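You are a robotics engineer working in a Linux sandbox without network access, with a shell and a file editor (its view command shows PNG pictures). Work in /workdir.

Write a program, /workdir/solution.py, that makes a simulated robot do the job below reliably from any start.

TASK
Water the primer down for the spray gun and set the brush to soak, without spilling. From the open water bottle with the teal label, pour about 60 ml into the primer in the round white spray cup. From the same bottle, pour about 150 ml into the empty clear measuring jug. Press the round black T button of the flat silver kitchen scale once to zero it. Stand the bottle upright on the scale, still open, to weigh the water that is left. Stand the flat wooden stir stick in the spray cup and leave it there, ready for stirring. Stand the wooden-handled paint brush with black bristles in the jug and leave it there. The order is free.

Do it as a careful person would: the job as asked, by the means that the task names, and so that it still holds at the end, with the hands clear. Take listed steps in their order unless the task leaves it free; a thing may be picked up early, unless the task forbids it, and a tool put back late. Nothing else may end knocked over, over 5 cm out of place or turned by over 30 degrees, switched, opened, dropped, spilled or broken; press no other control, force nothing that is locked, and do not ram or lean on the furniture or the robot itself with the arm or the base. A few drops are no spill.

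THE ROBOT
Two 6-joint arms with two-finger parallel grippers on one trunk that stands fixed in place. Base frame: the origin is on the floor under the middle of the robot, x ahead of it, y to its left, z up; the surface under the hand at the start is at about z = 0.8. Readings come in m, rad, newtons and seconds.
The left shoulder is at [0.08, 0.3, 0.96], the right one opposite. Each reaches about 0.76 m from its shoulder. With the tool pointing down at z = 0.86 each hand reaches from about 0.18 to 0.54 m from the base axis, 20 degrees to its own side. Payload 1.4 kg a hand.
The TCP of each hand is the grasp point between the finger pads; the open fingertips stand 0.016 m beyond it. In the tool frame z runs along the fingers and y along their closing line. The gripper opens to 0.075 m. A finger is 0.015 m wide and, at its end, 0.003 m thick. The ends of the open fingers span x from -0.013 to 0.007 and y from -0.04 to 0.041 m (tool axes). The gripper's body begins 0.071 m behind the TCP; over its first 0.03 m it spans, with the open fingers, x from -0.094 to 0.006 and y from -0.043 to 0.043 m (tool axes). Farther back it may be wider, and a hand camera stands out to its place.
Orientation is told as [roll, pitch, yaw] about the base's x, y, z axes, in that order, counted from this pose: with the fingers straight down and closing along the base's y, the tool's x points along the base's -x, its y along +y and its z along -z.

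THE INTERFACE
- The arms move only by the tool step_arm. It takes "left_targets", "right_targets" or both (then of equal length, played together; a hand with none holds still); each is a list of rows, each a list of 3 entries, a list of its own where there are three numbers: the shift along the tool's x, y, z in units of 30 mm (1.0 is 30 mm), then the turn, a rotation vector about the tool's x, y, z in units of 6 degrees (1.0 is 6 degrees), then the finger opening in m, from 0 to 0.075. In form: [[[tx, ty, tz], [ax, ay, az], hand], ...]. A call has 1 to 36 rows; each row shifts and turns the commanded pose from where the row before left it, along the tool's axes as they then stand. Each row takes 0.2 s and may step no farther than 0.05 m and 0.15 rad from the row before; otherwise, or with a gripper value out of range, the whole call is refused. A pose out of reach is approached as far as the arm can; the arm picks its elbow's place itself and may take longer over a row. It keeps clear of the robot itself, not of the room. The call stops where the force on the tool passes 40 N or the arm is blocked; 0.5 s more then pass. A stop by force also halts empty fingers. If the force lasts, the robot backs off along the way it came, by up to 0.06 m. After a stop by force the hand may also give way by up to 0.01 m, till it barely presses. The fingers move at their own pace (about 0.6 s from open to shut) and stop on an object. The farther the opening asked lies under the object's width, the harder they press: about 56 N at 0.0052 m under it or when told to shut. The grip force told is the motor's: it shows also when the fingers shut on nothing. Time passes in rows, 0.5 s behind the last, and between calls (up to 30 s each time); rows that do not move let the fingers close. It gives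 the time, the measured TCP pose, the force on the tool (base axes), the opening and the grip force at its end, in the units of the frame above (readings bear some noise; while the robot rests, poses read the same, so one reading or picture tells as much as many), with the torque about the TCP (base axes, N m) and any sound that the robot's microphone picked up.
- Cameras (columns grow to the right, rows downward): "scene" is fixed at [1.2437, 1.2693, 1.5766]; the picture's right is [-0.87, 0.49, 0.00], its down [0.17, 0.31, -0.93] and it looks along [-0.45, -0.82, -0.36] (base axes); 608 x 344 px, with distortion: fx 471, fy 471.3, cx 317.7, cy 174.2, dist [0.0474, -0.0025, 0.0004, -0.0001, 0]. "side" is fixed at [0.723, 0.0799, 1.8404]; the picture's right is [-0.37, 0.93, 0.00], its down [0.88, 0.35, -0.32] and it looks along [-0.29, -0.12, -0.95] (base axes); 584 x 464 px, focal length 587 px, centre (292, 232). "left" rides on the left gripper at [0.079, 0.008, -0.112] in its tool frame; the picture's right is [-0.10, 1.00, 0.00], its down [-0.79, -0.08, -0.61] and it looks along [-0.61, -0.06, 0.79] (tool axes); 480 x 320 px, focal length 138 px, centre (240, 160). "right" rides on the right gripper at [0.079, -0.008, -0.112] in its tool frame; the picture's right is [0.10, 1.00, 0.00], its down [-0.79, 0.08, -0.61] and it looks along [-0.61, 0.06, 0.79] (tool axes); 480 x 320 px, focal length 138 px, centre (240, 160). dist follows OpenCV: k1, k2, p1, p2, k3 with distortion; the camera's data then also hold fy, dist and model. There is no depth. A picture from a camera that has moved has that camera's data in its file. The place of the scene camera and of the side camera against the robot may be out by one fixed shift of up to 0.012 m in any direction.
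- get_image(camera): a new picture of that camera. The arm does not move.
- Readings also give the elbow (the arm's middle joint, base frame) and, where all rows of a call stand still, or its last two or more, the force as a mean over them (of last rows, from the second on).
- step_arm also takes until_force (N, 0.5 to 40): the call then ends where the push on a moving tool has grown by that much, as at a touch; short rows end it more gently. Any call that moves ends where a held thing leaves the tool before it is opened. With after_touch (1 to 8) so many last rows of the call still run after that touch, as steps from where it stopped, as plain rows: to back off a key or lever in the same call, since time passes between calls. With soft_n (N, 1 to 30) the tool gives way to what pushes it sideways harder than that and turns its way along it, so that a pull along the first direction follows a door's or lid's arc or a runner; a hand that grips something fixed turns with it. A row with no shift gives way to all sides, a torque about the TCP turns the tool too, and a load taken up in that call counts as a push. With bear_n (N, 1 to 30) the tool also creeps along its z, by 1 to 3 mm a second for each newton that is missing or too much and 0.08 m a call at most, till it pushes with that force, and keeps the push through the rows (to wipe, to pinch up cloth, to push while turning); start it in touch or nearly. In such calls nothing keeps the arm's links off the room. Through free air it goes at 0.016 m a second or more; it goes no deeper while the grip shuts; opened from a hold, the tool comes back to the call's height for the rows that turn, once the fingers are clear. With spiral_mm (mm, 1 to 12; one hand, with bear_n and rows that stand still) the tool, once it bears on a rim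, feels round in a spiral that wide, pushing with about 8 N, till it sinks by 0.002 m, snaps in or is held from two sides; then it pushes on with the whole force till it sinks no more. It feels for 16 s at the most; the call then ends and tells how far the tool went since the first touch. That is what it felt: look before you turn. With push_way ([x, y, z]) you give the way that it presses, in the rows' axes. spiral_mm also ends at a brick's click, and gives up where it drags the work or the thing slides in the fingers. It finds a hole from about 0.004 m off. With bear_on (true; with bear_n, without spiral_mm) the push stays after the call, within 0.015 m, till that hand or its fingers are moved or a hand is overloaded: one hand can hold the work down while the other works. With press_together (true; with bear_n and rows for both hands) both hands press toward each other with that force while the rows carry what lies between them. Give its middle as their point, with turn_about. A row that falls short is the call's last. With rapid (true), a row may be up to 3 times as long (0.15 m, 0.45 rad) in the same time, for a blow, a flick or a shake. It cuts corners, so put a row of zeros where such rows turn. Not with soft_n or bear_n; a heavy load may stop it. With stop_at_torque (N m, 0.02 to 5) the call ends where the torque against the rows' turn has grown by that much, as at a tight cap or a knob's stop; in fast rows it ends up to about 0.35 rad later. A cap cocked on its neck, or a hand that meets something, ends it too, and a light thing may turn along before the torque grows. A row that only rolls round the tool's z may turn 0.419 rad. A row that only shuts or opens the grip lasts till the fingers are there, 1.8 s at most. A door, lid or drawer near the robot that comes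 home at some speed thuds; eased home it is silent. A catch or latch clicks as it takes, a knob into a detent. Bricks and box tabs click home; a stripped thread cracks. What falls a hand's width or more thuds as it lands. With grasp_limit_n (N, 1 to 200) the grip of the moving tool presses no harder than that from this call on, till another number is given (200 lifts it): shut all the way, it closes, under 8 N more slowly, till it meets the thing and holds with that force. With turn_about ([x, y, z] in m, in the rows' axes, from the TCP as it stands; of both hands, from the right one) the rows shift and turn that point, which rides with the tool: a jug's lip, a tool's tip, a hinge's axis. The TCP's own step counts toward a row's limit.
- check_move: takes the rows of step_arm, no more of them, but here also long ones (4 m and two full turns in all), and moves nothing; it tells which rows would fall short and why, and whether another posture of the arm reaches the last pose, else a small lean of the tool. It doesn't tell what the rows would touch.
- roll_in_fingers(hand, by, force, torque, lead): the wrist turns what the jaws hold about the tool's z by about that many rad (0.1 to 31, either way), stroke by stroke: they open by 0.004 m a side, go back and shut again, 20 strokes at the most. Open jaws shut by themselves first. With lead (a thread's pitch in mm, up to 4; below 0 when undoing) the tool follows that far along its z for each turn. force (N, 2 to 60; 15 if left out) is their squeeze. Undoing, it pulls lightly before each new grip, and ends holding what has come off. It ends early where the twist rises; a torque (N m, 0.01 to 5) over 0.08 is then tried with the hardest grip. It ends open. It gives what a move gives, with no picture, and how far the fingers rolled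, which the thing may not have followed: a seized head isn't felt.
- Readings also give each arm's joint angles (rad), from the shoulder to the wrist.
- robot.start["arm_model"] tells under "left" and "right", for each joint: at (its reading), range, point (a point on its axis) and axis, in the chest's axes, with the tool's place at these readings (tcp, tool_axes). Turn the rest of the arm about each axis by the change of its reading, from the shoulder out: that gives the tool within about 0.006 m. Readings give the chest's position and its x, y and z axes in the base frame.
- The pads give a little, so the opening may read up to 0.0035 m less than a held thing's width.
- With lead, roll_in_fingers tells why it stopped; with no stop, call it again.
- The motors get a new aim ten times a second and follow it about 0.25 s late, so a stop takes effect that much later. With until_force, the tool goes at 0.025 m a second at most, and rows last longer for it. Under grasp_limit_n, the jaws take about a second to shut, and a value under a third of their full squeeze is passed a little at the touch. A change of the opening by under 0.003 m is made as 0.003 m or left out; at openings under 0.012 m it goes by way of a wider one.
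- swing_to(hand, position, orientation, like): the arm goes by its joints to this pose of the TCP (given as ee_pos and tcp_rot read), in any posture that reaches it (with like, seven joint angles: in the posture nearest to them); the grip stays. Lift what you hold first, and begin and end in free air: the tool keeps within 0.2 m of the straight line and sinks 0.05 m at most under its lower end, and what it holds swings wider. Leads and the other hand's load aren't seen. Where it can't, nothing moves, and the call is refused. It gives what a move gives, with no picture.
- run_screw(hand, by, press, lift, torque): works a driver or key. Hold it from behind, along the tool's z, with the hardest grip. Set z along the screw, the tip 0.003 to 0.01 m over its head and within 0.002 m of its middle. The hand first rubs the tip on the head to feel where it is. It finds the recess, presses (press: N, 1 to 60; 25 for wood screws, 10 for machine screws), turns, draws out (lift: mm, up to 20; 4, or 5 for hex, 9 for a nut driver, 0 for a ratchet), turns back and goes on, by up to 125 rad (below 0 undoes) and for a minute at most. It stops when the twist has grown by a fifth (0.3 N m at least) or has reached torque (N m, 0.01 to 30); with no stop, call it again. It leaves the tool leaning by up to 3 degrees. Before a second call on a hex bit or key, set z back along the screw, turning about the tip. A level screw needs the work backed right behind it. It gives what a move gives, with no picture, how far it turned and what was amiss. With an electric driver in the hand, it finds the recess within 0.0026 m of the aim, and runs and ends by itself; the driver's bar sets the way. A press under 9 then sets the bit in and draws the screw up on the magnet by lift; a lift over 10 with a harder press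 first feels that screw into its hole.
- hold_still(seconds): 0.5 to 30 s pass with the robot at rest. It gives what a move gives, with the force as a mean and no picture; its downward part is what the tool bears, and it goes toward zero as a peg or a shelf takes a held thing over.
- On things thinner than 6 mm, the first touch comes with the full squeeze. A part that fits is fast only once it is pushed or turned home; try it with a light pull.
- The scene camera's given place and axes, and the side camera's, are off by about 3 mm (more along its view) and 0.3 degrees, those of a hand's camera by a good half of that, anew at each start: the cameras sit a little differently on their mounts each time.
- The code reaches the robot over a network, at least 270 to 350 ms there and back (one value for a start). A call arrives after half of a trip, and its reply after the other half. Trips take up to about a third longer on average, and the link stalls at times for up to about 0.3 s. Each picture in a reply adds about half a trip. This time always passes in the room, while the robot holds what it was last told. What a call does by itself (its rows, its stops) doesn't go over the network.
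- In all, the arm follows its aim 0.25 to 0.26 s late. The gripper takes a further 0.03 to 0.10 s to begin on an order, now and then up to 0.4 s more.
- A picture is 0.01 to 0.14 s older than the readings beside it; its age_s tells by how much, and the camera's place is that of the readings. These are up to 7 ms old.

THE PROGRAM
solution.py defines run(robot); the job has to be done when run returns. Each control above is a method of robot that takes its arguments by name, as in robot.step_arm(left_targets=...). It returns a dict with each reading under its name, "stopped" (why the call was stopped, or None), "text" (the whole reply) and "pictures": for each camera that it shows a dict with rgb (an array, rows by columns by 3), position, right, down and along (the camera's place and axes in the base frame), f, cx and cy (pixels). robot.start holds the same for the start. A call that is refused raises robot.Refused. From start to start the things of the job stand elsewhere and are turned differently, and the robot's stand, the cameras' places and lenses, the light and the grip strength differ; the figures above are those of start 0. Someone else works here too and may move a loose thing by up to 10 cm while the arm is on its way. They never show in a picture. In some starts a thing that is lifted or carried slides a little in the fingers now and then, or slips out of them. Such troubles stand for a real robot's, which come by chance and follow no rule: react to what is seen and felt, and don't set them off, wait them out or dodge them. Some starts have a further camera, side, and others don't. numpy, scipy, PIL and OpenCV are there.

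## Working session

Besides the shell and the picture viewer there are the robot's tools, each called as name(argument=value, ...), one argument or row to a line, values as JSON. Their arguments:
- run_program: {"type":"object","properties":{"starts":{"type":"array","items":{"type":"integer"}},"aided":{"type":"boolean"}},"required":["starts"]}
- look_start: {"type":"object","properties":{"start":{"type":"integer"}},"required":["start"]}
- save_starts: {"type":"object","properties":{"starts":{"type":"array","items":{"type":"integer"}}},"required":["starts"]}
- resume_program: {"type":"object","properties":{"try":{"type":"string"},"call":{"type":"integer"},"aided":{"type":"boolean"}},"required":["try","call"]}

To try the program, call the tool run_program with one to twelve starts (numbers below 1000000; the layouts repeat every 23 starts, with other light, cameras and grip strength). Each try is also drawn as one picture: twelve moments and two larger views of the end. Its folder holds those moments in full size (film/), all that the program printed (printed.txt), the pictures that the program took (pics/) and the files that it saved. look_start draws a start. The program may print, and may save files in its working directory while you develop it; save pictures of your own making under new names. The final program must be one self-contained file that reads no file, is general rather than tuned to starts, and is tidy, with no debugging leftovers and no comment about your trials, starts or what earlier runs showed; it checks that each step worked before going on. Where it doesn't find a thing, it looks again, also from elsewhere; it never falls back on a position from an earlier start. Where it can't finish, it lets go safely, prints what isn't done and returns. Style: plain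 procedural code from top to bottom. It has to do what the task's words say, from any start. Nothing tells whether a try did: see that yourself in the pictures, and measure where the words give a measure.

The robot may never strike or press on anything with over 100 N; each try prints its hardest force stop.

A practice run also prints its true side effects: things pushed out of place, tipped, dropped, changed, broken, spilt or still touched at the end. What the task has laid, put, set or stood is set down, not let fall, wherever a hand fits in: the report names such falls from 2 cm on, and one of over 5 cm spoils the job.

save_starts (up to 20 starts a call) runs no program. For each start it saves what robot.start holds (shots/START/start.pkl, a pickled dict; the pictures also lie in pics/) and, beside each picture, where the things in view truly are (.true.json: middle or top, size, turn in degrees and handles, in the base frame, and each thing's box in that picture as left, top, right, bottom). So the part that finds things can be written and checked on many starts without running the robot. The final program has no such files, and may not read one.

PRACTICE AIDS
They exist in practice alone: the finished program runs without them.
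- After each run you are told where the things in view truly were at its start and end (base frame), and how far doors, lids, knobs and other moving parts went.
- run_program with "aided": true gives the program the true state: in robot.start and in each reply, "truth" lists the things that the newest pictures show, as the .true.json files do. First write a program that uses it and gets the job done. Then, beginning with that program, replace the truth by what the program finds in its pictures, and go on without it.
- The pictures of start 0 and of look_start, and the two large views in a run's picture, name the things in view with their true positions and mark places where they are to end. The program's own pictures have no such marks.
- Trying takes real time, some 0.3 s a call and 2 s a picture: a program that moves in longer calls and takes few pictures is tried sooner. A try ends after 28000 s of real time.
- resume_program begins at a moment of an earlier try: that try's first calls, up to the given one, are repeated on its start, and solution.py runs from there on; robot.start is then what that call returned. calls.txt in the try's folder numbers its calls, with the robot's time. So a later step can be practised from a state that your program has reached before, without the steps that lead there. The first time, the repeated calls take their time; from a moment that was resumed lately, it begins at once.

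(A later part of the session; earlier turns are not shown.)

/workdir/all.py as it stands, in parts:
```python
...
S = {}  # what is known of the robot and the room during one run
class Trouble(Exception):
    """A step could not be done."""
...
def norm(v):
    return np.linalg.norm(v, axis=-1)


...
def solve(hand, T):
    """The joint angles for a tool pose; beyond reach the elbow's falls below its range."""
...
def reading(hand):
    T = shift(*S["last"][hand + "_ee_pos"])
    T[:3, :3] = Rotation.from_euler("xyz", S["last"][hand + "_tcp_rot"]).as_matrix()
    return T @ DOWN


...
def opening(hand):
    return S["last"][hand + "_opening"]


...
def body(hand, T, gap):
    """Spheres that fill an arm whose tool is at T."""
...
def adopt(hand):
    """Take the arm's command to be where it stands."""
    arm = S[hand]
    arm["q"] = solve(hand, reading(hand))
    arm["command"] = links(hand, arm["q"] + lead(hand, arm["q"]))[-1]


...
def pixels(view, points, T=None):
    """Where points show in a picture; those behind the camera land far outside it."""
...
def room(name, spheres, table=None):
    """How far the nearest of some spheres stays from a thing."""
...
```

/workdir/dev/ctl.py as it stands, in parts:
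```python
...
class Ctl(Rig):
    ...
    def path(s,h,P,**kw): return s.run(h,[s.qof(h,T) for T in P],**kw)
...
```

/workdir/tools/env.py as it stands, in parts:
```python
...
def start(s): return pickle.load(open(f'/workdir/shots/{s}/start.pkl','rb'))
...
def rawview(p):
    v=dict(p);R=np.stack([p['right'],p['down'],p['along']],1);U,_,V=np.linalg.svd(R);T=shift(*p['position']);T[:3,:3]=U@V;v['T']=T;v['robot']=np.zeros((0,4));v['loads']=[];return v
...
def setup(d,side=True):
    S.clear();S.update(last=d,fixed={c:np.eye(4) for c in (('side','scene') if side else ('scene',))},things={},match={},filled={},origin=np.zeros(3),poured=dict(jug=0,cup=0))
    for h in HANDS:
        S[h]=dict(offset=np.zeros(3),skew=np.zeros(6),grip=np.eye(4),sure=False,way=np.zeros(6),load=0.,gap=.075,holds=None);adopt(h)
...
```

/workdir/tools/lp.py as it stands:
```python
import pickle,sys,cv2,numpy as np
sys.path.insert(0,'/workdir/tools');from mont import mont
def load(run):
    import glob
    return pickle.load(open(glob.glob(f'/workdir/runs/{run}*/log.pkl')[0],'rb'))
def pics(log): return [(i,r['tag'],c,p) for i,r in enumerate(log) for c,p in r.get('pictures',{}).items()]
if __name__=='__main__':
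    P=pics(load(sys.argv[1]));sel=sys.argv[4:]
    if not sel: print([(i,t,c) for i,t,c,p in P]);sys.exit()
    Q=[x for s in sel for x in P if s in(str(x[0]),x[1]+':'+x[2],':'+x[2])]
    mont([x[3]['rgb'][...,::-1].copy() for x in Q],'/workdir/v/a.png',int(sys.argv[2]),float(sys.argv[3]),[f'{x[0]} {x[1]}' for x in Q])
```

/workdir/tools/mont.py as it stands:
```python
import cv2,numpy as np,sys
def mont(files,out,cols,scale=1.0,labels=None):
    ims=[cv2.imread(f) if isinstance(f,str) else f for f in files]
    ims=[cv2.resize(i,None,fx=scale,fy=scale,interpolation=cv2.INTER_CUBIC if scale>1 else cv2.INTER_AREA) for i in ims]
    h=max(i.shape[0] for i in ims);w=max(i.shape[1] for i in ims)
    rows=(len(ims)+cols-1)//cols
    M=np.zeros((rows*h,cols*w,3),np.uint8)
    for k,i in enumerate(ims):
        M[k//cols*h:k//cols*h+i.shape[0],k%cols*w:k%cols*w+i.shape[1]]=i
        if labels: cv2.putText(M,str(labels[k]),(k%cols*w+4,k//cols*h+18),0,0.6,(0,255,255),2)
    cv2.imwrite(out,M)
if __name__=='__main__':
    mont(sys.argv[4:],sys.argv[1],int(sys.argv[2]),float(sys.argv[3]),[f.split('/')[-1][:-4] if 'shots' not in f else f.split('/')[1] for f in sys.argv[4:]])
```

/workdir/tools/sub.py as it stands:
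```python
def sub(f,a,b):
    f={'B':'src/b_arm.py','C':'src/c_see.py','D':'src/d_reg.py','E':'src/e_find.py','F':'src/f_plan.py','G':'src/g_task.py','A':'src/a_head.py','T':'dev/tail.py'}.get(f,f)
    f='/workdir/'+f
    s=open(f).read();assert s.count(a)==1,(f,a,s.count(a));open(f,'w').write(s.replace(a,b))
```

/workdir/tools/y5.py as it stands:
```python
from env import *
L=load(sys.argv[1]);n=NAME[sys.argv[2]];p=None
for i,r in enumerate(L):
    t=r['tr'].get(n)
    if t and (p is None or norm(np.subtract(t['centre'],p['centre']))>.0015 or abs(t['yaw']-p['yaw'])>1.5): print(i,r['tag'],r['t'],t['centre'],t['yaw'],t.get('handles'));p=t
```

```bash
cd /workdir; grep -h -o "would meet [a-z' ]*" runs/*/out.txt | sort | uniq -c; grep "would meet" runs/*/out.txt | cut -c1-260; cat tools/env.py; sed -n '190,200p' runs/050_start4815/calls.txt | cut -c1-250
```

```text
      5 would meet the other arm
      1 would meet the robot's body
runs/041_start4628/out.txt: ! 155 ['right hand out of reach, approached as far as the arm can: row 23 (row 23: the arm would meet the other arm; short by 0.004 m and 0.017 rad)']
runs/050_start4815/out.txt:  ! 195 ["right hand out of reach, approached as far as the arm can: row 10 (row 10: the arm would meet the robot's body; short by 0.01 m and 0.035 rad)"]
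runs/050_start5220/out.txt:   ! 205 ['right hand out of reach, approached as far as the arm can: row 16 (row 16: the arm would meet the other arm; short by 0.026 m and 0.122 rad)']
runs/050_start5220/out.txt: ! 214 ['left hand out of reach, approached as far as the arm can: row 7 (row 7: the arm would meet the other arm; short by 0.008 m and 0.0 rad)']
runs/050_start5220/out.txt:  ! 215 ['left hand out of reach, approached as far as the arm can: row 1 (row 1: the arm would meet the other arm; short by 0.005 m and 0.0 rad)']
runs/050_start5220/out.txt:  ! 216 ['left hand out of reach, approached as far as the arm can: row 1 (row 1: the arm would meet the other arm; short by 0.005 m and 0.017 rad)']
import sys,os,glob,pickle,json,time
sys.path[:0]=['/workdir/tools']
import numpy as np,cv2
from mont import mont
from summ import truth
from lp import load,pics
np.set_printoptions(linewidth=200,suppress=True,precision=3)
G={}
exec(compile(''.join(open(f).read() for f in sorted(glob.glob(os.environ.get('SRC','/workdir/src')+'/*.py'))),'/workdir/all.py','exec'),G)
open('/workdir/all.py','w').write(''.join(open(f).read() for f in sorted(glob.glob(os.environ.get('SRC','/workdir/src')+'/*.py'))))
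globals().update({k:v for k,v in G.items() if not k.startswith('__') and k not in('load',)})
def start(s): return pickle.load(open(f'/workdir/shots/{s}/start.pkl','rb'))
STARTS=sorted(int(x) for x in os.listdir('/workdir/shots'))
NAME={'bottle':'water bottle','cup':'spray cup','jug':'measuring jug','scale':'kitchen scale','stick':'stir stick','brush':'paint brush'}
def rawview(p):
    v=dict(p);R=np.stack([p['right'],p['down'],p['along']],1);U,_,V=np.linalg.svd(R);T=shift(*p['position']);T[:3,:3]=U@V;v['T']=T;v['robot']=np.zeros((0,4));v['loads']=[];return v
def tpose(t,n):
    T=shift(t['centre'][0],t['centre'][1],t['foot_top_z'][0])@turn(z=t['yaw']*DEG)
    if n=='jug': T=T@shift(x=-.0135)
    return T
def draw(v,items,k=3,size=70,c=None):
    im=cv2.resize(v['rgb'][...,::-1],None,fx=k,fy=k,interpolation=cv2.INTER_CUBIC)
    for n,T in items:
        P=carry(T,outline(n,(inv(T)@v['T'])[:3,3])[:,:3]);uv=pixels(v,P);hid=hidden(v,P)
        for (x,y),h in zip(uv,hid): cv2.circle(im,(int((x+.5)*k),int((y+.5)*k)),1,(255,0,255) if h else (0,0,255),-1)
    if size is None: return im
    c=((uv.min(0)+uv.max(0))/2 if c is None else c)*k
    return cv2.getRectSubPix(im,(2*size*k,2*size*k),(float(c[0]),float(c[1])))
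def setup(d,side=True):
    S.clear();S.update(last=d,fixed={c:np.eye(4) for c in (('side','scene') if side else ('scene',))},things={},match={},filled={},origin=np.zeros(3),poured=dict(jug=0,cup=0))
    for h in HANDS:
        S[h]=dict(offset=np.zeros(3),skew=np.zeros(6),grip=np.eye(4),sure=False,way=np.zeros(6),load=0.,gap=.075,holds=None);adopt(h)
def ready(s):
    d=start(s);setup(d);a,S['fixed'],off,S['origin']=pickle.load(open(f'/workdir/v/cal_{s}.pkl','rb'))
    for h in HANDS: S[h].update(a[h])
    T=truth(s);return {c:view_of(c,p) for c,p in d['pictures'].items()},{n:shift(*off)@tpose(T[NAME[n]],n) for n in NAME if NAME[n] in T}
def at(L,i):
    r=L[i];S.clear();S.update(r['S']);S['last']=r['read'];c=list(r['pictures'])[0];return view_of(c,r['pictures'][c])
def tru(L,i,n):
    r=next(r for r in L if r['S'].get('things') and 'cup' in r['S']['things'] and 'spray cup' in r['tr'])
    W=np.mean([r['S']['things'][k][:3,3]-tpose(r['tr'][NAME[k]],k)[:3,3] for k in('cup','scale','stick')],0)*(1,1,0)
    return shift(*W)@tpose(L[i]['tr'][NAME[n]],n)
190 654.1 s step_arm
191 658.7 s step_arm
192 660.6 s step_arm
193 662.5 s step_arm
194 665.4 s step_arm
195 668.7 s step_arm
196 670.9 s swing_to
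197 676.4 s step_arm
198 676.8 s get_image
199 682.6 s step_arm
200 683.8 s swing_to
```

```bash
cd /workdir; cat tools/dry.py; python tools/y5.py 050_start4815 jug
```

```text
# kinematic dry run of the whole job on true layouts
from env import *
import traceback
log=[];cur=['']
def fake_follow(hand,path,gap=None,load=None,**o):
    if (path<LOW-.02).any() or (path>HIGH+.02).any(): raise Trouble('reach '+str(path.min(0).round(2))+str(path.max(0).round(2)))
    a=S[hand];a['q']=path[-1];a['gap']=a['gap'] if gap is None else np.ravel(gap)[-1]
    Q=np.stack([path,solve(hand,shift(*-S['origin'])@tool(hand,path))]).reshape(-1,6);M.append(np.minimum(Q-LOW,HIGH-Q).min(0))
    if a['holds']:
        n=a['holds'];P=tool(hand,path)@a['grip'];e=S['things']['scale'][0,3]-.19;c=carry(P,[(0,0,.08)] if n=='bottle' else [(0,0,0),(HALF[n][0],0,0),(-HALF[n][0],0,0)])
        O.setdefault(n,[]).extend(np.c_[c[:,0,0]-e,c[:,:,0].min(1)-e,c[:,0,2]-TABLE])
    T=links(hand,path[-1])[-1];a['command']=T
    T=shift(z=max(0,TABLE-(tool(hand,path[-1])@(0,0,TIP,1))[2]))@T
    S['last']={**S['last'],hand+'_ee_pos':T[:3,3],hand+'_tcp_rot':Rotation.from_matrix((T@DOWN)[:3,:3]).as_euler('xyz'),'text':'click',hand+'_opening':a['gap'] or W[0]}
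W=[.055];g=[0];M=[];O={}
class R:
    Refused=KeyError
    def swing_to(s,**k): return S['last']

_ch=cheapest
def ch(cost,*r,**k):
    v,c=_ch(cost,*r,**k);log.append((sys._getframe(1).f_code.co_name if sys._getframe(1).f_code.co_name!='plan' else sys._getframe(2).f_code.co_name,v,c));return v,c
_shut=shut
def sh(hand,name,force,widths): W[0]=np.mean(widths);_shut(hand,name,force,widths)
G.update(follow=fake_follow,cheapest=ch,shut=sh,look=lambda c:{},fixed_views=lambda:[],survey=lambda v:[],sight=lambda *a:None,check_hold=lambda *a:None,seek=lambda *a:(None,0),
  fit=lambda *a:(None,),read_display=lambda *a:round(g[0]))
_pour=pour
def po(v):
    _pour(v)
    if S['pouring']: g[0]-=round(S['pouring'][1])
G['pour']=po
def synth(s):
    r=np.random.default_rng(s);_,T=ready(s%23);off=T['scale'][:3,3]-tpose(truth(s%23)['kitchen scale'],'scale')[:3,3]
    while True:
        sc=np.array([r.choice([.44,.49,.54,.59]),r.choice([.13,.18,.23,.28,.33])]);u=r.uniform
        P=dict(bottle=(u(.15,.30),u(-.23,-.02)),cup=(u(-.05,.085),u(-.225,-.17)),jug=(u(-.01,.085),u(-.475,-.345)),stick=(u(-.17,-.09),u(-.285,-.15)))
        d=lambda a,b:norm(np.subtract(P[a],P[b]))
        yaw=r.choice([-90,90])+np.clip(r.normal(0,10),-25,25)
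        N={n:shift(*sc+p,TABLE)for n,p in P.items()};N['stick']=N['stick']@turn(z=yaw*DEG)
        for n in('scale','brush'): N[n]=shift(*sc-(T['scale'][:2,3]))@T[n]@shift(z=-off[2])
        S['things']=N;F=placed(N['stick'],filling('stick'))
        if .63<norm(sc+P['bottle']-(.08,.3))<.745 and d('bottle','cup')>.115 and d('cup','jug')>.155 and d('bottle','jug')>.12 and min(room(n,F) for n in('cup','jug','scale','brush'))>.005 and F[:,0].min()>sc[0]-.2: break
    print('   ',s,sc,{n:np.round(p,3).tolist() for n,p in P.items()},round(yaw),round(norm(sc+P['bottle']-(.08,.3)),3))
    return {n:shift(*off)@p for n,p in N.items()}
verbose='-v' in sys.argv
for s in [int(x) for x in sys.argv[1:] if x[0]!='-']:
    if s>=1000: things=synth(s)
    else: _,things=ready(s)
    S.update(things=things,doubted={},robot=R(),clicked=False,poured=dict.fromkeys(WANTED,0),pouring=None,bias=0.,match=dict.fromkeys(NAME,1));g[0]=346;log.clear();M.clear();O.clear();t0=time.time();o=''
    if '-f' in sys.argv: things['bottle']=things['scale']@shift(*PAN)
    for h in HANDS: G['glide'](h,shift(z=.1)@target(h),.03);G['park'](h)
    for f in (G['zero_scale'],G['share_water'],lambda:G['stand_in']('stick','cup'),lambda:G['stand_in']('brush','jug'))[2*('-f' in sys.argv):]:
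        try: f()
        except Trouble as e: o+=f' TROUBLE {e} in {[x.name for x in traceback.extract_tb(sys.exc_info()[2])][-4:-1]}';[S[h].update(holds=None) for h in HANDS];[G['adopt'](h) for h in HANDS]
    if verbose:
        for n,v,c in log: print('  ',n,v.round(3) if len(v)<9 else '',round(c,2))
    K={};k=0
    while k<len(log):
        n=log[k][0];m={'best_hold':2,'best_move':4}.get(n,1);j=min(range(k,k+m),key=lambda j:log[j][2]);K.setdefault(n,[]).append(log[j][2])
        if n=='best_move': o+=f' mv{j-k}{log[j][1].round(2)}'
        if n=='take_bottle' and len(K[n])==1 and log[j][2]>.5: o+=f' bot{log[j][1].round(3)}'
        k+=m
    if '-o' in sys.argv:
        print(s,*[f"{n}: lay {1e3*A[0,0]:.0f} {1e3*A[0,1]:.0f} | centre min {1e3*A[:,0].min():.0f} mean {1e3*np.minimum(A[:,0],.06)[A[:,2]>.04].mean():.0f} end min {1e3*A[:,1].min():.0f} n {len(A)} ||" for n in('stick','brush') if n in O for A in [np.array(O[n])]],'travel',np.round([c for n,v,c in log if n=='travel'],1),o if 'TROUBLE' in o else '',f'{time.time()-t0:.0f}s',flush=True);continue
    print(s,s%23,' '.join(f'{n[:9]}:{max(c):.1f}' if n[:4]!='best' else f'{n[5:]}:{np.round(c,1)}' for n,c in K.items() if n not in('read_scale',)),'min',np.min(M,0)[2:].round(2),o,f'{time.time()-t0:.0f}s',flush=True)
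0 start 0.0 [0.483, -0.216, 0.872] 5.0 [[0.563, -0.209, 0.88]]
196 swing_to 670.9 [0.478, -0.241, 0.872] 47.0 [[0.533, -0.182, 0.88]]
```

```bash
cd /workdir; cat > tools/a1.py <<'E'
from env import *
for name,i,h in (('050_start4815',195,'right'),('041_start4628',155,'right')):
    L=load(name);r=L[i];S.clear();S.update(r['S']);S['last']=r
    print(r['text'][:600])
    T=reading(h);q=solve(h,T);print('q',q, r[h+'_joint angles'],r[h+'_elbow']);print(T)
    B=body(h,T,.075);print(B[:18].round(3))
    o='left';print('other',r[o+'_ee_pos'],r[o+'_joint angles']);B2=body(o,reading(o),opening(o))
    D=norm(B[:,None,:3]-B2[None,:,:3])-B[:,None,3]-B2[None,:,3];print('arm gap',D.min(),np.unravel_index(D.argmin(),D.shape))
    print('prev',L[i-1][h+'_joint angles'])
E
python tools/a1.py
```

```text
t: 668.7
left_ee_pos: [0.2912, 0.4416, 1.0514]
left_tcp_rot: [0.007, -0.612, 0.597]
left_contact_force: [0.7, 0.7, 1.0]
left_torque: [-0.01, 0.01, -0.04]
left_opening: 0.075
left_gripper_force: 0.0
left_joint angles: [-0.531, -0.365, 0.0, 1.908, 0.986, 1.614, 0.052]
left_elbow: [-0.0041, 0.262, 1.207]
right_ee_pos: [0.3259, -0.0841, 0.8758]
right_tcp_rot: [-0.819, -0.955, 0.7]
right_contact_force: [3.2, 5.0, -1.2]
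right_torque: [-0.09, 0.0, 0.05]
right_opening: 0.075
right_gripper_force: 0.1
right_joint angles: [1.098, 0.23, 0.0, 2.351, 0.031, 2.667, 0.511]
right_elbow: [0.097, -0.229, 1.217]

q [ 1.1    0.231  2.356  0.028 -1.097  0.515] [1.098, 0.23, 0.0, 2.351, 0.031, 2.667, 0.511] [0.097, -0.229, 1.217]
[[-0.442  0.016  0.897  0.326]
 [-0.372  0.906 -0.2   -0.084]
 [-0.816 -0.422 -0.394  0.876]
 [ 0.     0.     0.     1.   ]]
[[ 0.069 -0.282  0.96   0.04 ]
 [ 0.075 -0.271  1.011  0.04 ]
 [ 0.08  -0.261  1.063  0.04 ]
 [ 0.086 -0.25   1.114  0.04 ]
 [ 0.091 -0.239  1.166  0.04 ]
 [ 0.096 -0.228  1.217  0.04 ]
 [ 0.12  -0.181  1.242  0.044]
 [ 0.132 -0.159  1.202  0.044]
 [ 0.144 -0.136  1.161  0.044]
 [ 0.155 -0.113  1.121  0.044]
 [ 0.167 -0.091  1.081  0.044]
 [ 0.178 -0.068  1.04   0.044]
 [ 0.195 -0.035  0.977  0.042]
 [ 0.21  -0.006  0.995  0.042]
 [ 0.224  0.023  1.014  0.042]
 [ 0.255 -0.048  0.95   0.031]
 [ 0.224 -0.041  0.964  0.031]
 [ 0.192 -0.034  0.978  0.031]]
other [0.2912, 0.4416, 1.0514] [-0.531, -0.365, 0.0, 1.908, 0.986, 1.614, 0.052]
arm gap 0.2402234048185142 (np.int64(14), np.int64(1))
prev [0.953, 0.246, 0.0, 2.122, -0.403, 2.73, 0.347]
t: 472.6
left_ee_pos: [0.2606, 0.459, 1.052]
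left_tcp_rot: [0.007, -0.517, 0.63]
left_contact_force: [-0.9, -0.4, -0.4]
left_torque: [0.02, -0.04, -0.01]
left_opening: 0.0751
left_gripper_force: 0.1
left_joint angles: [-0.674, -0.332, 0.0, 1.847, 1.11, 1.557, -0.037]
left_elbow: [0.0091, 0.2591, 1.21]
right_ee_pos: [0.1288, 0.162, 0.976]
right_tcp_rot: [-0.415, -0.461, 1.586]
right_contact_force: [0.4, 6.8, 0.9]
right_torque: [-0.11, 0.06, 0.04]
right_opening: 0.027
right_gripper_force: 33.0
right_joint angles: [1.566, 0.503, 0.0, 1.283, 0.887, 1.977, -0.021]
right_elbow: [0.061, -0.1529, 1.19
q [ 1.566  0.497  1.292  0.884 -0.406 -0.019] [1.566, 0.503, 0.0, 1.283, 0.887, 1.977, -0.021] [0.061, -0.1529, 1.1913]
[[ 0.014 -0.918  0.397  0.129]
 [-0.896  0.165  0.413  0.162]
 [-0.445 -0.361 -0.82   0.976]
 [ 0.     0.     0.     1.   ]]
[[ 0.06  -0.28   0.96   0.04 ]
 [ 0.06  -0.255  1.006  0.04 ]
 [ 0.06  -0.23   1.053  0.04 ]
 [ 0.06  -0.205  1.099  0.04 ]
 [ 0.061 -0.179  1.146  0.04 ]
 [ 0.061 -0.154  1.192  0.04 ]
 [ 0.061 -0.135  1.248  0.044]
 [ 0.061 -0.089  1.238  0.044]
 [ 0.061 -0.042  1.228  0.044]
 [ 0.061  0.005  1.218  0.044]
 [ 0.062  0.051  1.208  0.044]
 [ 0.062  0.098  1.198  0.044]
 [ 0.062  0.131  1.132  0.042]
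 [ 0.062  0.165  1.149  0.042]
 [ 0.062  0.198  1.166  0.042]
 [ 0.089  0.159  1.077  0.031]
 [ 0.075  0.145  1.106  0.031]
 [ 0.061  0.13   1.134  0.031]]
other [0.2606, 0.459, 1.052] [-0.674, -0.332, 0.0, 1.847, 1.11, 1.557, -0.037]
arm gap 0.00013709148515993197 (np.int64(14), np.int64(4))Traceback (most recent call last):
  File "/workdir/tools/a1.py", line 9, in <module>
    print('prev',L[i-1][h+'_joint angles'])
                 ~~~~~~^^^^^^^^^^^^^^^^^^^
KeyError: 'right_joint angles'
```

View /workdir/runs/050_start4815/film/07_643s.png

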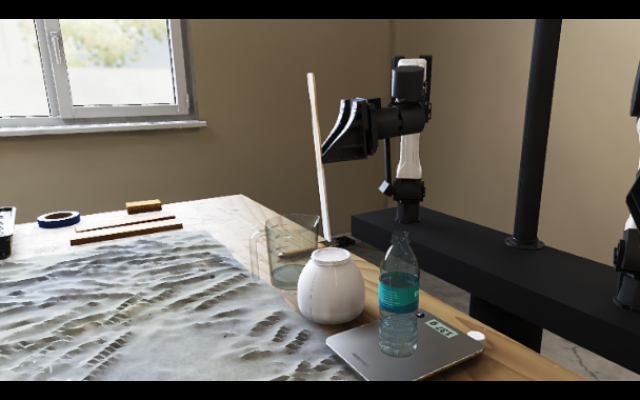

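```bash
cd /workdir; cat > tools/a2.py <<'E'
from env import *
ims=[]
d=start(0);setup(d)
for c in ('scene','side'):
    v=rawview(d['pictures'][c]);k=2
    im=cv2.resize((255*(v['rgb'][...,::-1]/255.)**.5).astype(np.uint8),None,fx=k,fy=k,interpolation=cv2.INTER_CUBIC)
    x0,x1,Y,z0,z1=[float(a) for a in sys.argv[1:6]]
    for a,b in [((x1,-Y,z1),(x1,Y,z1)),((x0,-Y,z1),(x0,Y,z1)),((x1,-Y,z0),(x1,Y,z0)),((x0,-Y,z1),(x1,-Y,z1)),((x0,Y,z1),(x1,Y,z1)),((0,0,.9),(0,0,1.5))]:
        for x,y in pixels(v,np.linspace(a,b,30)): cv2.circle(im,(int((x+.5)*k),int((y+.5)*k)),1,(0,0,255),-1)
    ims.append(im)
cv2.imwrite('v/a2.png',np.vstack([ims[0][:,:1168],ims[1][:500]]))
E
python tools/a2.py -.08 .14 .4 .80 .88
```

```text
(no output)
```

View /workdir/v/a2.png

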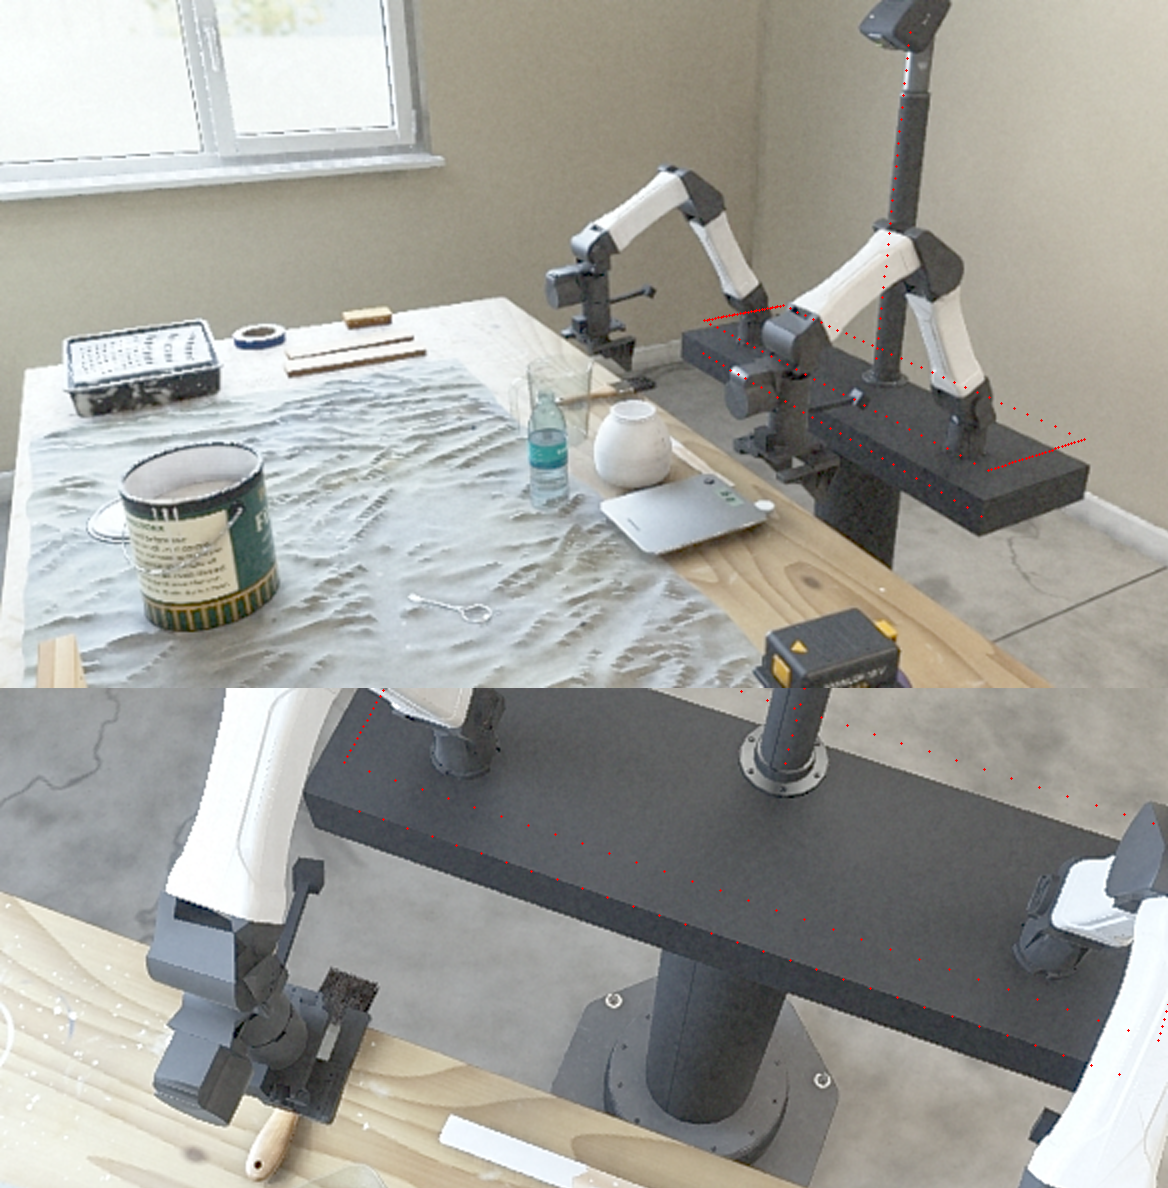

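```bash
cd /workdir; cat > tools/a3.py <<'E'
from env import *
from scipy.optimize import least_squares
d=start(0);setup(d);a,b=(rawview(d['pictures'][c]) for c in('scene','side'))
def res(p):
    x0,x1,Y,z0,z1,mx=p
    obs=[(a,(x1,Y,z1),(975,503)),(a,(x0,Y,z1),(1088,464)),(a,(x1,-Y,z1),(682,332)),(b,(x1,-Y,z1),(305,105)),(a,(x1,Y,z0),(975,535)),(b,(x1,-Y,z0),(315,140)),(a,(mx,0,z1),(884,378)),(b,(mx,0,z1),(785,72))]
    return np.concatenate([pixels(v,np.array([P]))[0]+.5-np.array(u)/2 for v,P,u in obs])
r=least_squares(res,[-.08,.14,.4,.8,.85,0]);print(r.x,r.fun)
E
python tools/a3.py
```

```text
[-0.055  0.179  0.43   0.801  0.856 -0.035] [ 4.35  -2.108 -0.055 -0.164  0.169 -1.248 -0.254  3.153  2.019 -1.993  0.879  1.995  2.153 -1.036  2.117  2.014]
```

```bash
cd /workdir; grep "out of reach" runs/04[3-9]*/out.txt runs/05*/out.txt | cut -c1-240 | sed 's/hand out of reach, approached as far as the arm can//' | head -40; grep -h "^ *! " runs/04[3-9]*/out.txt runs/05*/out.txt | sed 's/[0-9.]\+/N/g; s/^ *//' | sort | uniq -c | sort -rn | head -20 | cut -c1-200
```

```text
runs/043_start4613/out.txt:  ! 32 ['left : row 1 (row 1: the arm is stretched; short by 0.009 m and 0.0 rad)']
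runs/049_start5211/out.txt:  ! 26 ['left : row 1 (row 1: the arm is stretched; short by 0.008 m and 0.0 rad)']
runs/049_start5211/out.txt:  ! 43 ['left : row 1 (row 1: the arm is stretched; short by 0.009 m and 0.0 rad)']
runs/050_start4815/out.txt:  ! 195 ["right : row 10 (row 10: the arm would meet the robot's body; short by 0.01 m and 0.035 rad)"]
runs/050_start5220/out.txt:   ! 205 ['right : row 16 (row 16: the arm would meet the other arm; short by 0.026 m and 0.122 rad)']
runs/050_start5220/out.txt: ! 214 ['left : row 7 (row 7: the arm would meet the other arm; short by 0.008 m and 0.0 rad)']
runs/050_start5220/out.txt:  ! 215 ['left : row 1 (row 1: the arm would meet the other arm; short by 0.005 m and 0.0 rad)']
runs/050_start5220/out.txt:  ! 216 ['left : row 1 (row 1: the arm would meet the other arm; short by 0.005 m and 0.017 rad)']
     40 ! N ['heard: click']
      7 ! N ['stopped in row N (left hand): the held thing left the tool; the commanded pose is now the measured one']
      3 ! N ['left hand out of reach, approached as far as the arm can: row N (row N: the arm would meet the other arm; short by N m and N rad)']
      3 ! N ['left hand out of reach, approached as far as the arm can: row N (row N: the arm is stretched; short by N m and N rad)']
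      2 ! N ['stopped in row N (right hand): the held thing left the tool; the commanded pose is now the measured one']
      1 ! N ['right hand out of reach, approached as far as the arm can: row N (row N: the arm would meet the other arm; short by N m and N rad)']
      1 ! N ['heard: thud', 'stopped in row N (left hand): the held thing left the tool; the commanded pose is now the measured one']
      1 ! N ["right hand out of reach, approached as far as the arm can: row N (row N: the arm would meet the robot's body; short by N m and N rad)"]
```

```bash
cd /workdir; cp -r src /tmp/src_v8; python - <<'E'
import sys;sys.path.insert(0,'tools')
from sub import sub
sub('B','''        if S["last"]["stopped"]:
            if "left the tool" in S["last"]["stopped"]:
                arm.update(holds=None, load=0.0)
            adopt(hand)
            raise Trouble("the arm was stopped: " + S["last"]["stopped"])
''','''        stop = S["last"]["stopped"] or len(path) > 1 and "out of reach" in S["last"]["text"] and "it fell short"
        if stop:
            if "left the tool" in stop:
                arm.update(holds=None, load=0.0)
            adopt(hand)
            raise Trouble("the arm was stopped: " + stop)
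''')
sub('F','''    """The cost of spheres that come near the bench or the things on it, other than those in skip."""
    gaps = [room(name, spheres) for name in S["things"] if name not in skip]
''','''    """The cost of spheres that come near the trunk, the bench or the things on it, other than those in skip."""
    gaps = [room(name, spheres) for name in S["things"] if name not in skip]
    gaps.append((norm(np.maximum(spheres[..., [0, 2]] - TRUNK, 0)) - spheres[..., 3]).min(-1))
''')
sub('F','''FORBIDDEN = 100
''','''FORBIDDEN = 100
TRUNK = (.185, .86)  # x and z of the upper front edge of the beam that bears the shoulders
''')
E
(timeout 570 python tools/dry.py 0 1 2 3 4 5 6 7 8 9 10 11 > /tmp/d1.txt &  timeout 570 python tools/dry.py 12 13 14 15 16 17 18 19 20 21 22 > /tmp/d2.txt; wait); cat /tmp/d1.txt /tmp/d2.txt | cut -c1-250
```

```text
0 0 travel:1.6 zero_scal:0.3 take_bott:0.4 stand_bot:0.0 pour:4.9 hold:[ 9.2  0.1 12.7  0.4] move:[5.3 1.3] pick:1.6 stand_in:0.2 min [0.61 0.04 0.21 0.41]  mv1[-0.08 -0.08  0.05  0.31  0.   -0.08] mv2[ 0.03  0.02  0.21 -1.07  0.    0.05] 29s
1 1 travel:1.8 zero_scal:0.0 take_bott:0.4 stand_bot:0.2 pour:4.9 hold:[  0.  986.    0.3] pick:0.2 stand_in:0.0 move:[1.] min [0.6  0.1  0.17 0.32]  mv2[ 0.03 -0.22  0.21 -0.91  0.    0.02] 24s
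2 2 travel:1.6 zero_scal:0.0 take_bott:0.5 stand_bot:0.2 pour:4.9 hold:[   0.  1212.8    0.2] pick:0.5 stand_in:0.0 move:[0.4] min [0.6  0.05 0.18 0.2 ]  mv2[ 0.03 -0.07  0.21 -0.61  0.    0.01] 26s
3 3 travel:1.7 zero_scal:0.3 take_bott:0.5 stand_bot:0.1 pour:4.9 hold:[ 0.  27.3  0.3] pick:1.5 stand_in:0.1 move:[0.8] min [0.62 0.07 0.16 0.26]  mv2[ 0.03 -0.15  0.21 -0.79  0.    0.04] 26s
4 4 travel:1.7 zero_scal:0.0 take_bott:0.5 stand_bot:0.3 pour:4.9 hold:[ 3.5 37.5  0.5] pick:0.5 stand_in:0.2 move:[0.5] min [0.59 0.1  0.14 0.21]  mv2[ 0.03 -0.03  0.21 -0.64  0.    0.03] 27s
5 5 travel:1.5 zero_scal:0.0 take_bott:1.5 stand_bot:0.1 pour:4.9 hold:[  0.  985.9   0.3] pick:0.2 stand_in:0.0 move:[1.2] min [0.57 0.07 0.19 0.4 ]  bot[-0.192  0.231  0.115] mv2[ 0.03 -0.2   0.21 -0.97  0.    0.04] 28s
6 6 travel:1.7 zero_scal:0.3 take_bott:11.5 stand_bot:0.2 pour:5.0 hold:[ 2.6 23.2  2.1] pick:1.6 stand_in:1.8 move:[1.7] min [0.34 0.1  0.18 0.17]  bot[-0.797  0.12   0.125] mv2[ 0.03 -0.25  0.24 -1.24  0.    0.03] 27s
7 7 travel:2.0 zero_scal:0.0 take_bott:0.3 stand_bot:0.1 pour:4.9 hold:[0.  5.5 0.4] pick:0.3 stand_in:0.1 move:[0.1] min [0.59 0.09 0.18 0.23]  mv2[ 0.03  0.    0.21 -0.22  0.01  0.  ] 29s
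8 8 travel:2.6 zero_scal:0.0 take_bott:0.0 stand_bot:0.0 pour:4.9 hold:[0.  5.9 0.6] pick:0.7 stand_in:0.4 move:[0.5] min [0.61 0.11 0.22 0.44]  mv2[ 0.03 -0.05  0.21 -0.53  0.01  0.04] 26s
9 9 travel:1.3 zero_scal:0.3 take_bott:0.5 stand_bot:0.2 pour:4.9 hold:[  2.7 976.2   0.2] pick:2.3 stand_in:0.0 move:[0.5] min [0.6  0.1  0.17 0.14]  mv2[ 0.03 -0.22  0.21 -0.62  0.    0.  ] 28s
10 10 travel:1.7 zero_scal:0.0 take_bott:0.4 stand_bot:0.2 pour:4.9 hold:[  0.  981.7   0.2] pick:1.7 stand_in:0.0 move:[0.8] min [0.58 0.1  0.16 0.2 ]  mv2[ 0.03 -0.11  0.21 -0.41  0.02 -0.03] 26s
11 11 travel:1.1 zero_scal:0.0 take_bott:0.4 stand_bot:0.2 pour:4.9 hold:[   1.1 1065.3    0.4] pick:0.2 stand_in:0.1 move:[0.9] min [0.58 0.07 0.19 0.27]  mv2[ 0.03 -0.16  0.21 -0.91  0.    0.02] 27s
12 12 travel:0.9 zero_scal:0.3 take_bott:1.5 stand_bot:0.2 pour:4.9 hold:[ 2.8 12.7  0.4] pick:2.3 stand_in:0.2 move:[0.4] min [0.59 0.05 0.19 0.14]  bot[-0.192  0.183  0.111] mv2[ 0.03 -0.01  0.21 -0.61  0.    0.01] 27s
13 13 travel:1.8 zero_scal:0.0 take_bott:760.6 stand_bot:0.1 pour:4.9 hold:[0.2 9.3 0.6] pick:0.0 stand_in:0.4 move:[1.1] min [0.   0.06 0.18 0.41]  bot[-0.156  0.05   0.124] mv2[ 0.03  0.03  0.21 -0.95  0.    0.04] 27s
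14 14 travel:1.7 zero_scal:0.3 take_bott:0.5 stand_bot:0.3 pour:4.9 hold:[  7.  986.4   0.3] move:[35.9  1.2] pick:4.1 stand_in:0.1 min [0.59 0.04 0.15 0.06]  mv3[ 0.12  0.07  0.08  0.13  0.   -0.11] mv2[ 0.03 -0.24  0.21 -1.    0.    0.03] 26s
15 15 travel:1.0 zero_scal:0.3 take_bott:0.5 stand_bot:0.2 pour:4.9 hold:[ 2.7 13.6  0.3] pick:2.3 stand_in:0.1 move:[0.4] min [0.59 0.02 0.18 0.13]  mv2[ 0.03 -0.    0.21 -0.61  0.    0.02] 27s
16 16 travel:1.1 zero_scal:0.3 take_bott:0.6 stand_bot:0.2 pour:4.9 hold:[   2.7 1278.7    0.2] pick:2.3 stand_in:0.0 move:[0.6] min [0.58 0.06 0.18 0.12]  bot[-0.131  0.249  0.102] mv2[ 0.03 -0.14  0.21 -0.68  0.   -0.03] 27s
17 17 travel:2.0 zero_scal:0.3 take_bott:0.2 stand_bot:0.0 pour:4.9 hold:[ 0.  15.9  0.3] pick:1.5 stand_in:0.1 move:[0.2] min [0.62 0.08 0.18 0.37]  mv2[ 0.03  0.02  0.21 -0.29  0.01  0.01] 27s
18 18 travel:1.3 zero_scal:0.0 take_bott:0.7 stand_bot:0.4 pour:4.9 hold:[ 1.2 12.9  2. ] pick:0.2 stand_in:1.9 move:[0.9] min [0.59 0.08 0.19 0.22]  bot[-0.053  0.333  0.104] mv2[ 0.03 -0.07  0.22 -0.89  0.    0.02] 26s
19 19 travel:1.5 zero_scal:0.0 take_bott:4.3 stand_bot:0.1 pour:4.9 hold:[  0.  986.4   0.7] pick:0.4 stand_in:0.4 move:[1.3] min [0.45 0.09 0.19 0.44]  bot[-0.73   0.1    0.125] mv2[ 0.03 -0.2   0.23 -0.99  0.    0.04] 27s
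20 20 travel:1.9 zero_scal:0.0 take_bott:4.8 stand_bot:0.1 pour:4.9 hold:[ 0.  39.1  0.2] pick:1.2 stand_in:0.0 move:[6.7] min [0.62 0.09 0.19 0.35]  bot[-0.528  0.323  0.125] mv2[ 0.03 -0.35  0.22 -1.12  0.   -0.03] 28s
21 21 travel:1.3 zero_scal:0.0 take_bott:0.4 stand_bot:0.4 pour:4.9 hold:[674.3   0.1 985.3   0.2] move:[0.5 0.7] pick:1.5 stand_in:0.0 min [0.61 0.09 0.17 0.2 ]  mv1[-0.03 -0.08  0.08 -0.58  0.   -0.03] mv2[ 0.03 -0.23  0.21 -0.76  0.    0.01] 30s
22 22 travel:2.0 zero_scal:0.0 take_bott:2.6 stand_bot:0.0 pour:5.3 hold:[ 2.3 29.5  1.1] pick:0.7 stand_in:0.9 move:[2.] min [0.53 0.02 0.22 0.17]  bot[-0.326  0.148  0.124] mv2[ 0.03 -0.22  0.24 -1.35  0.    0.04] 26s
```

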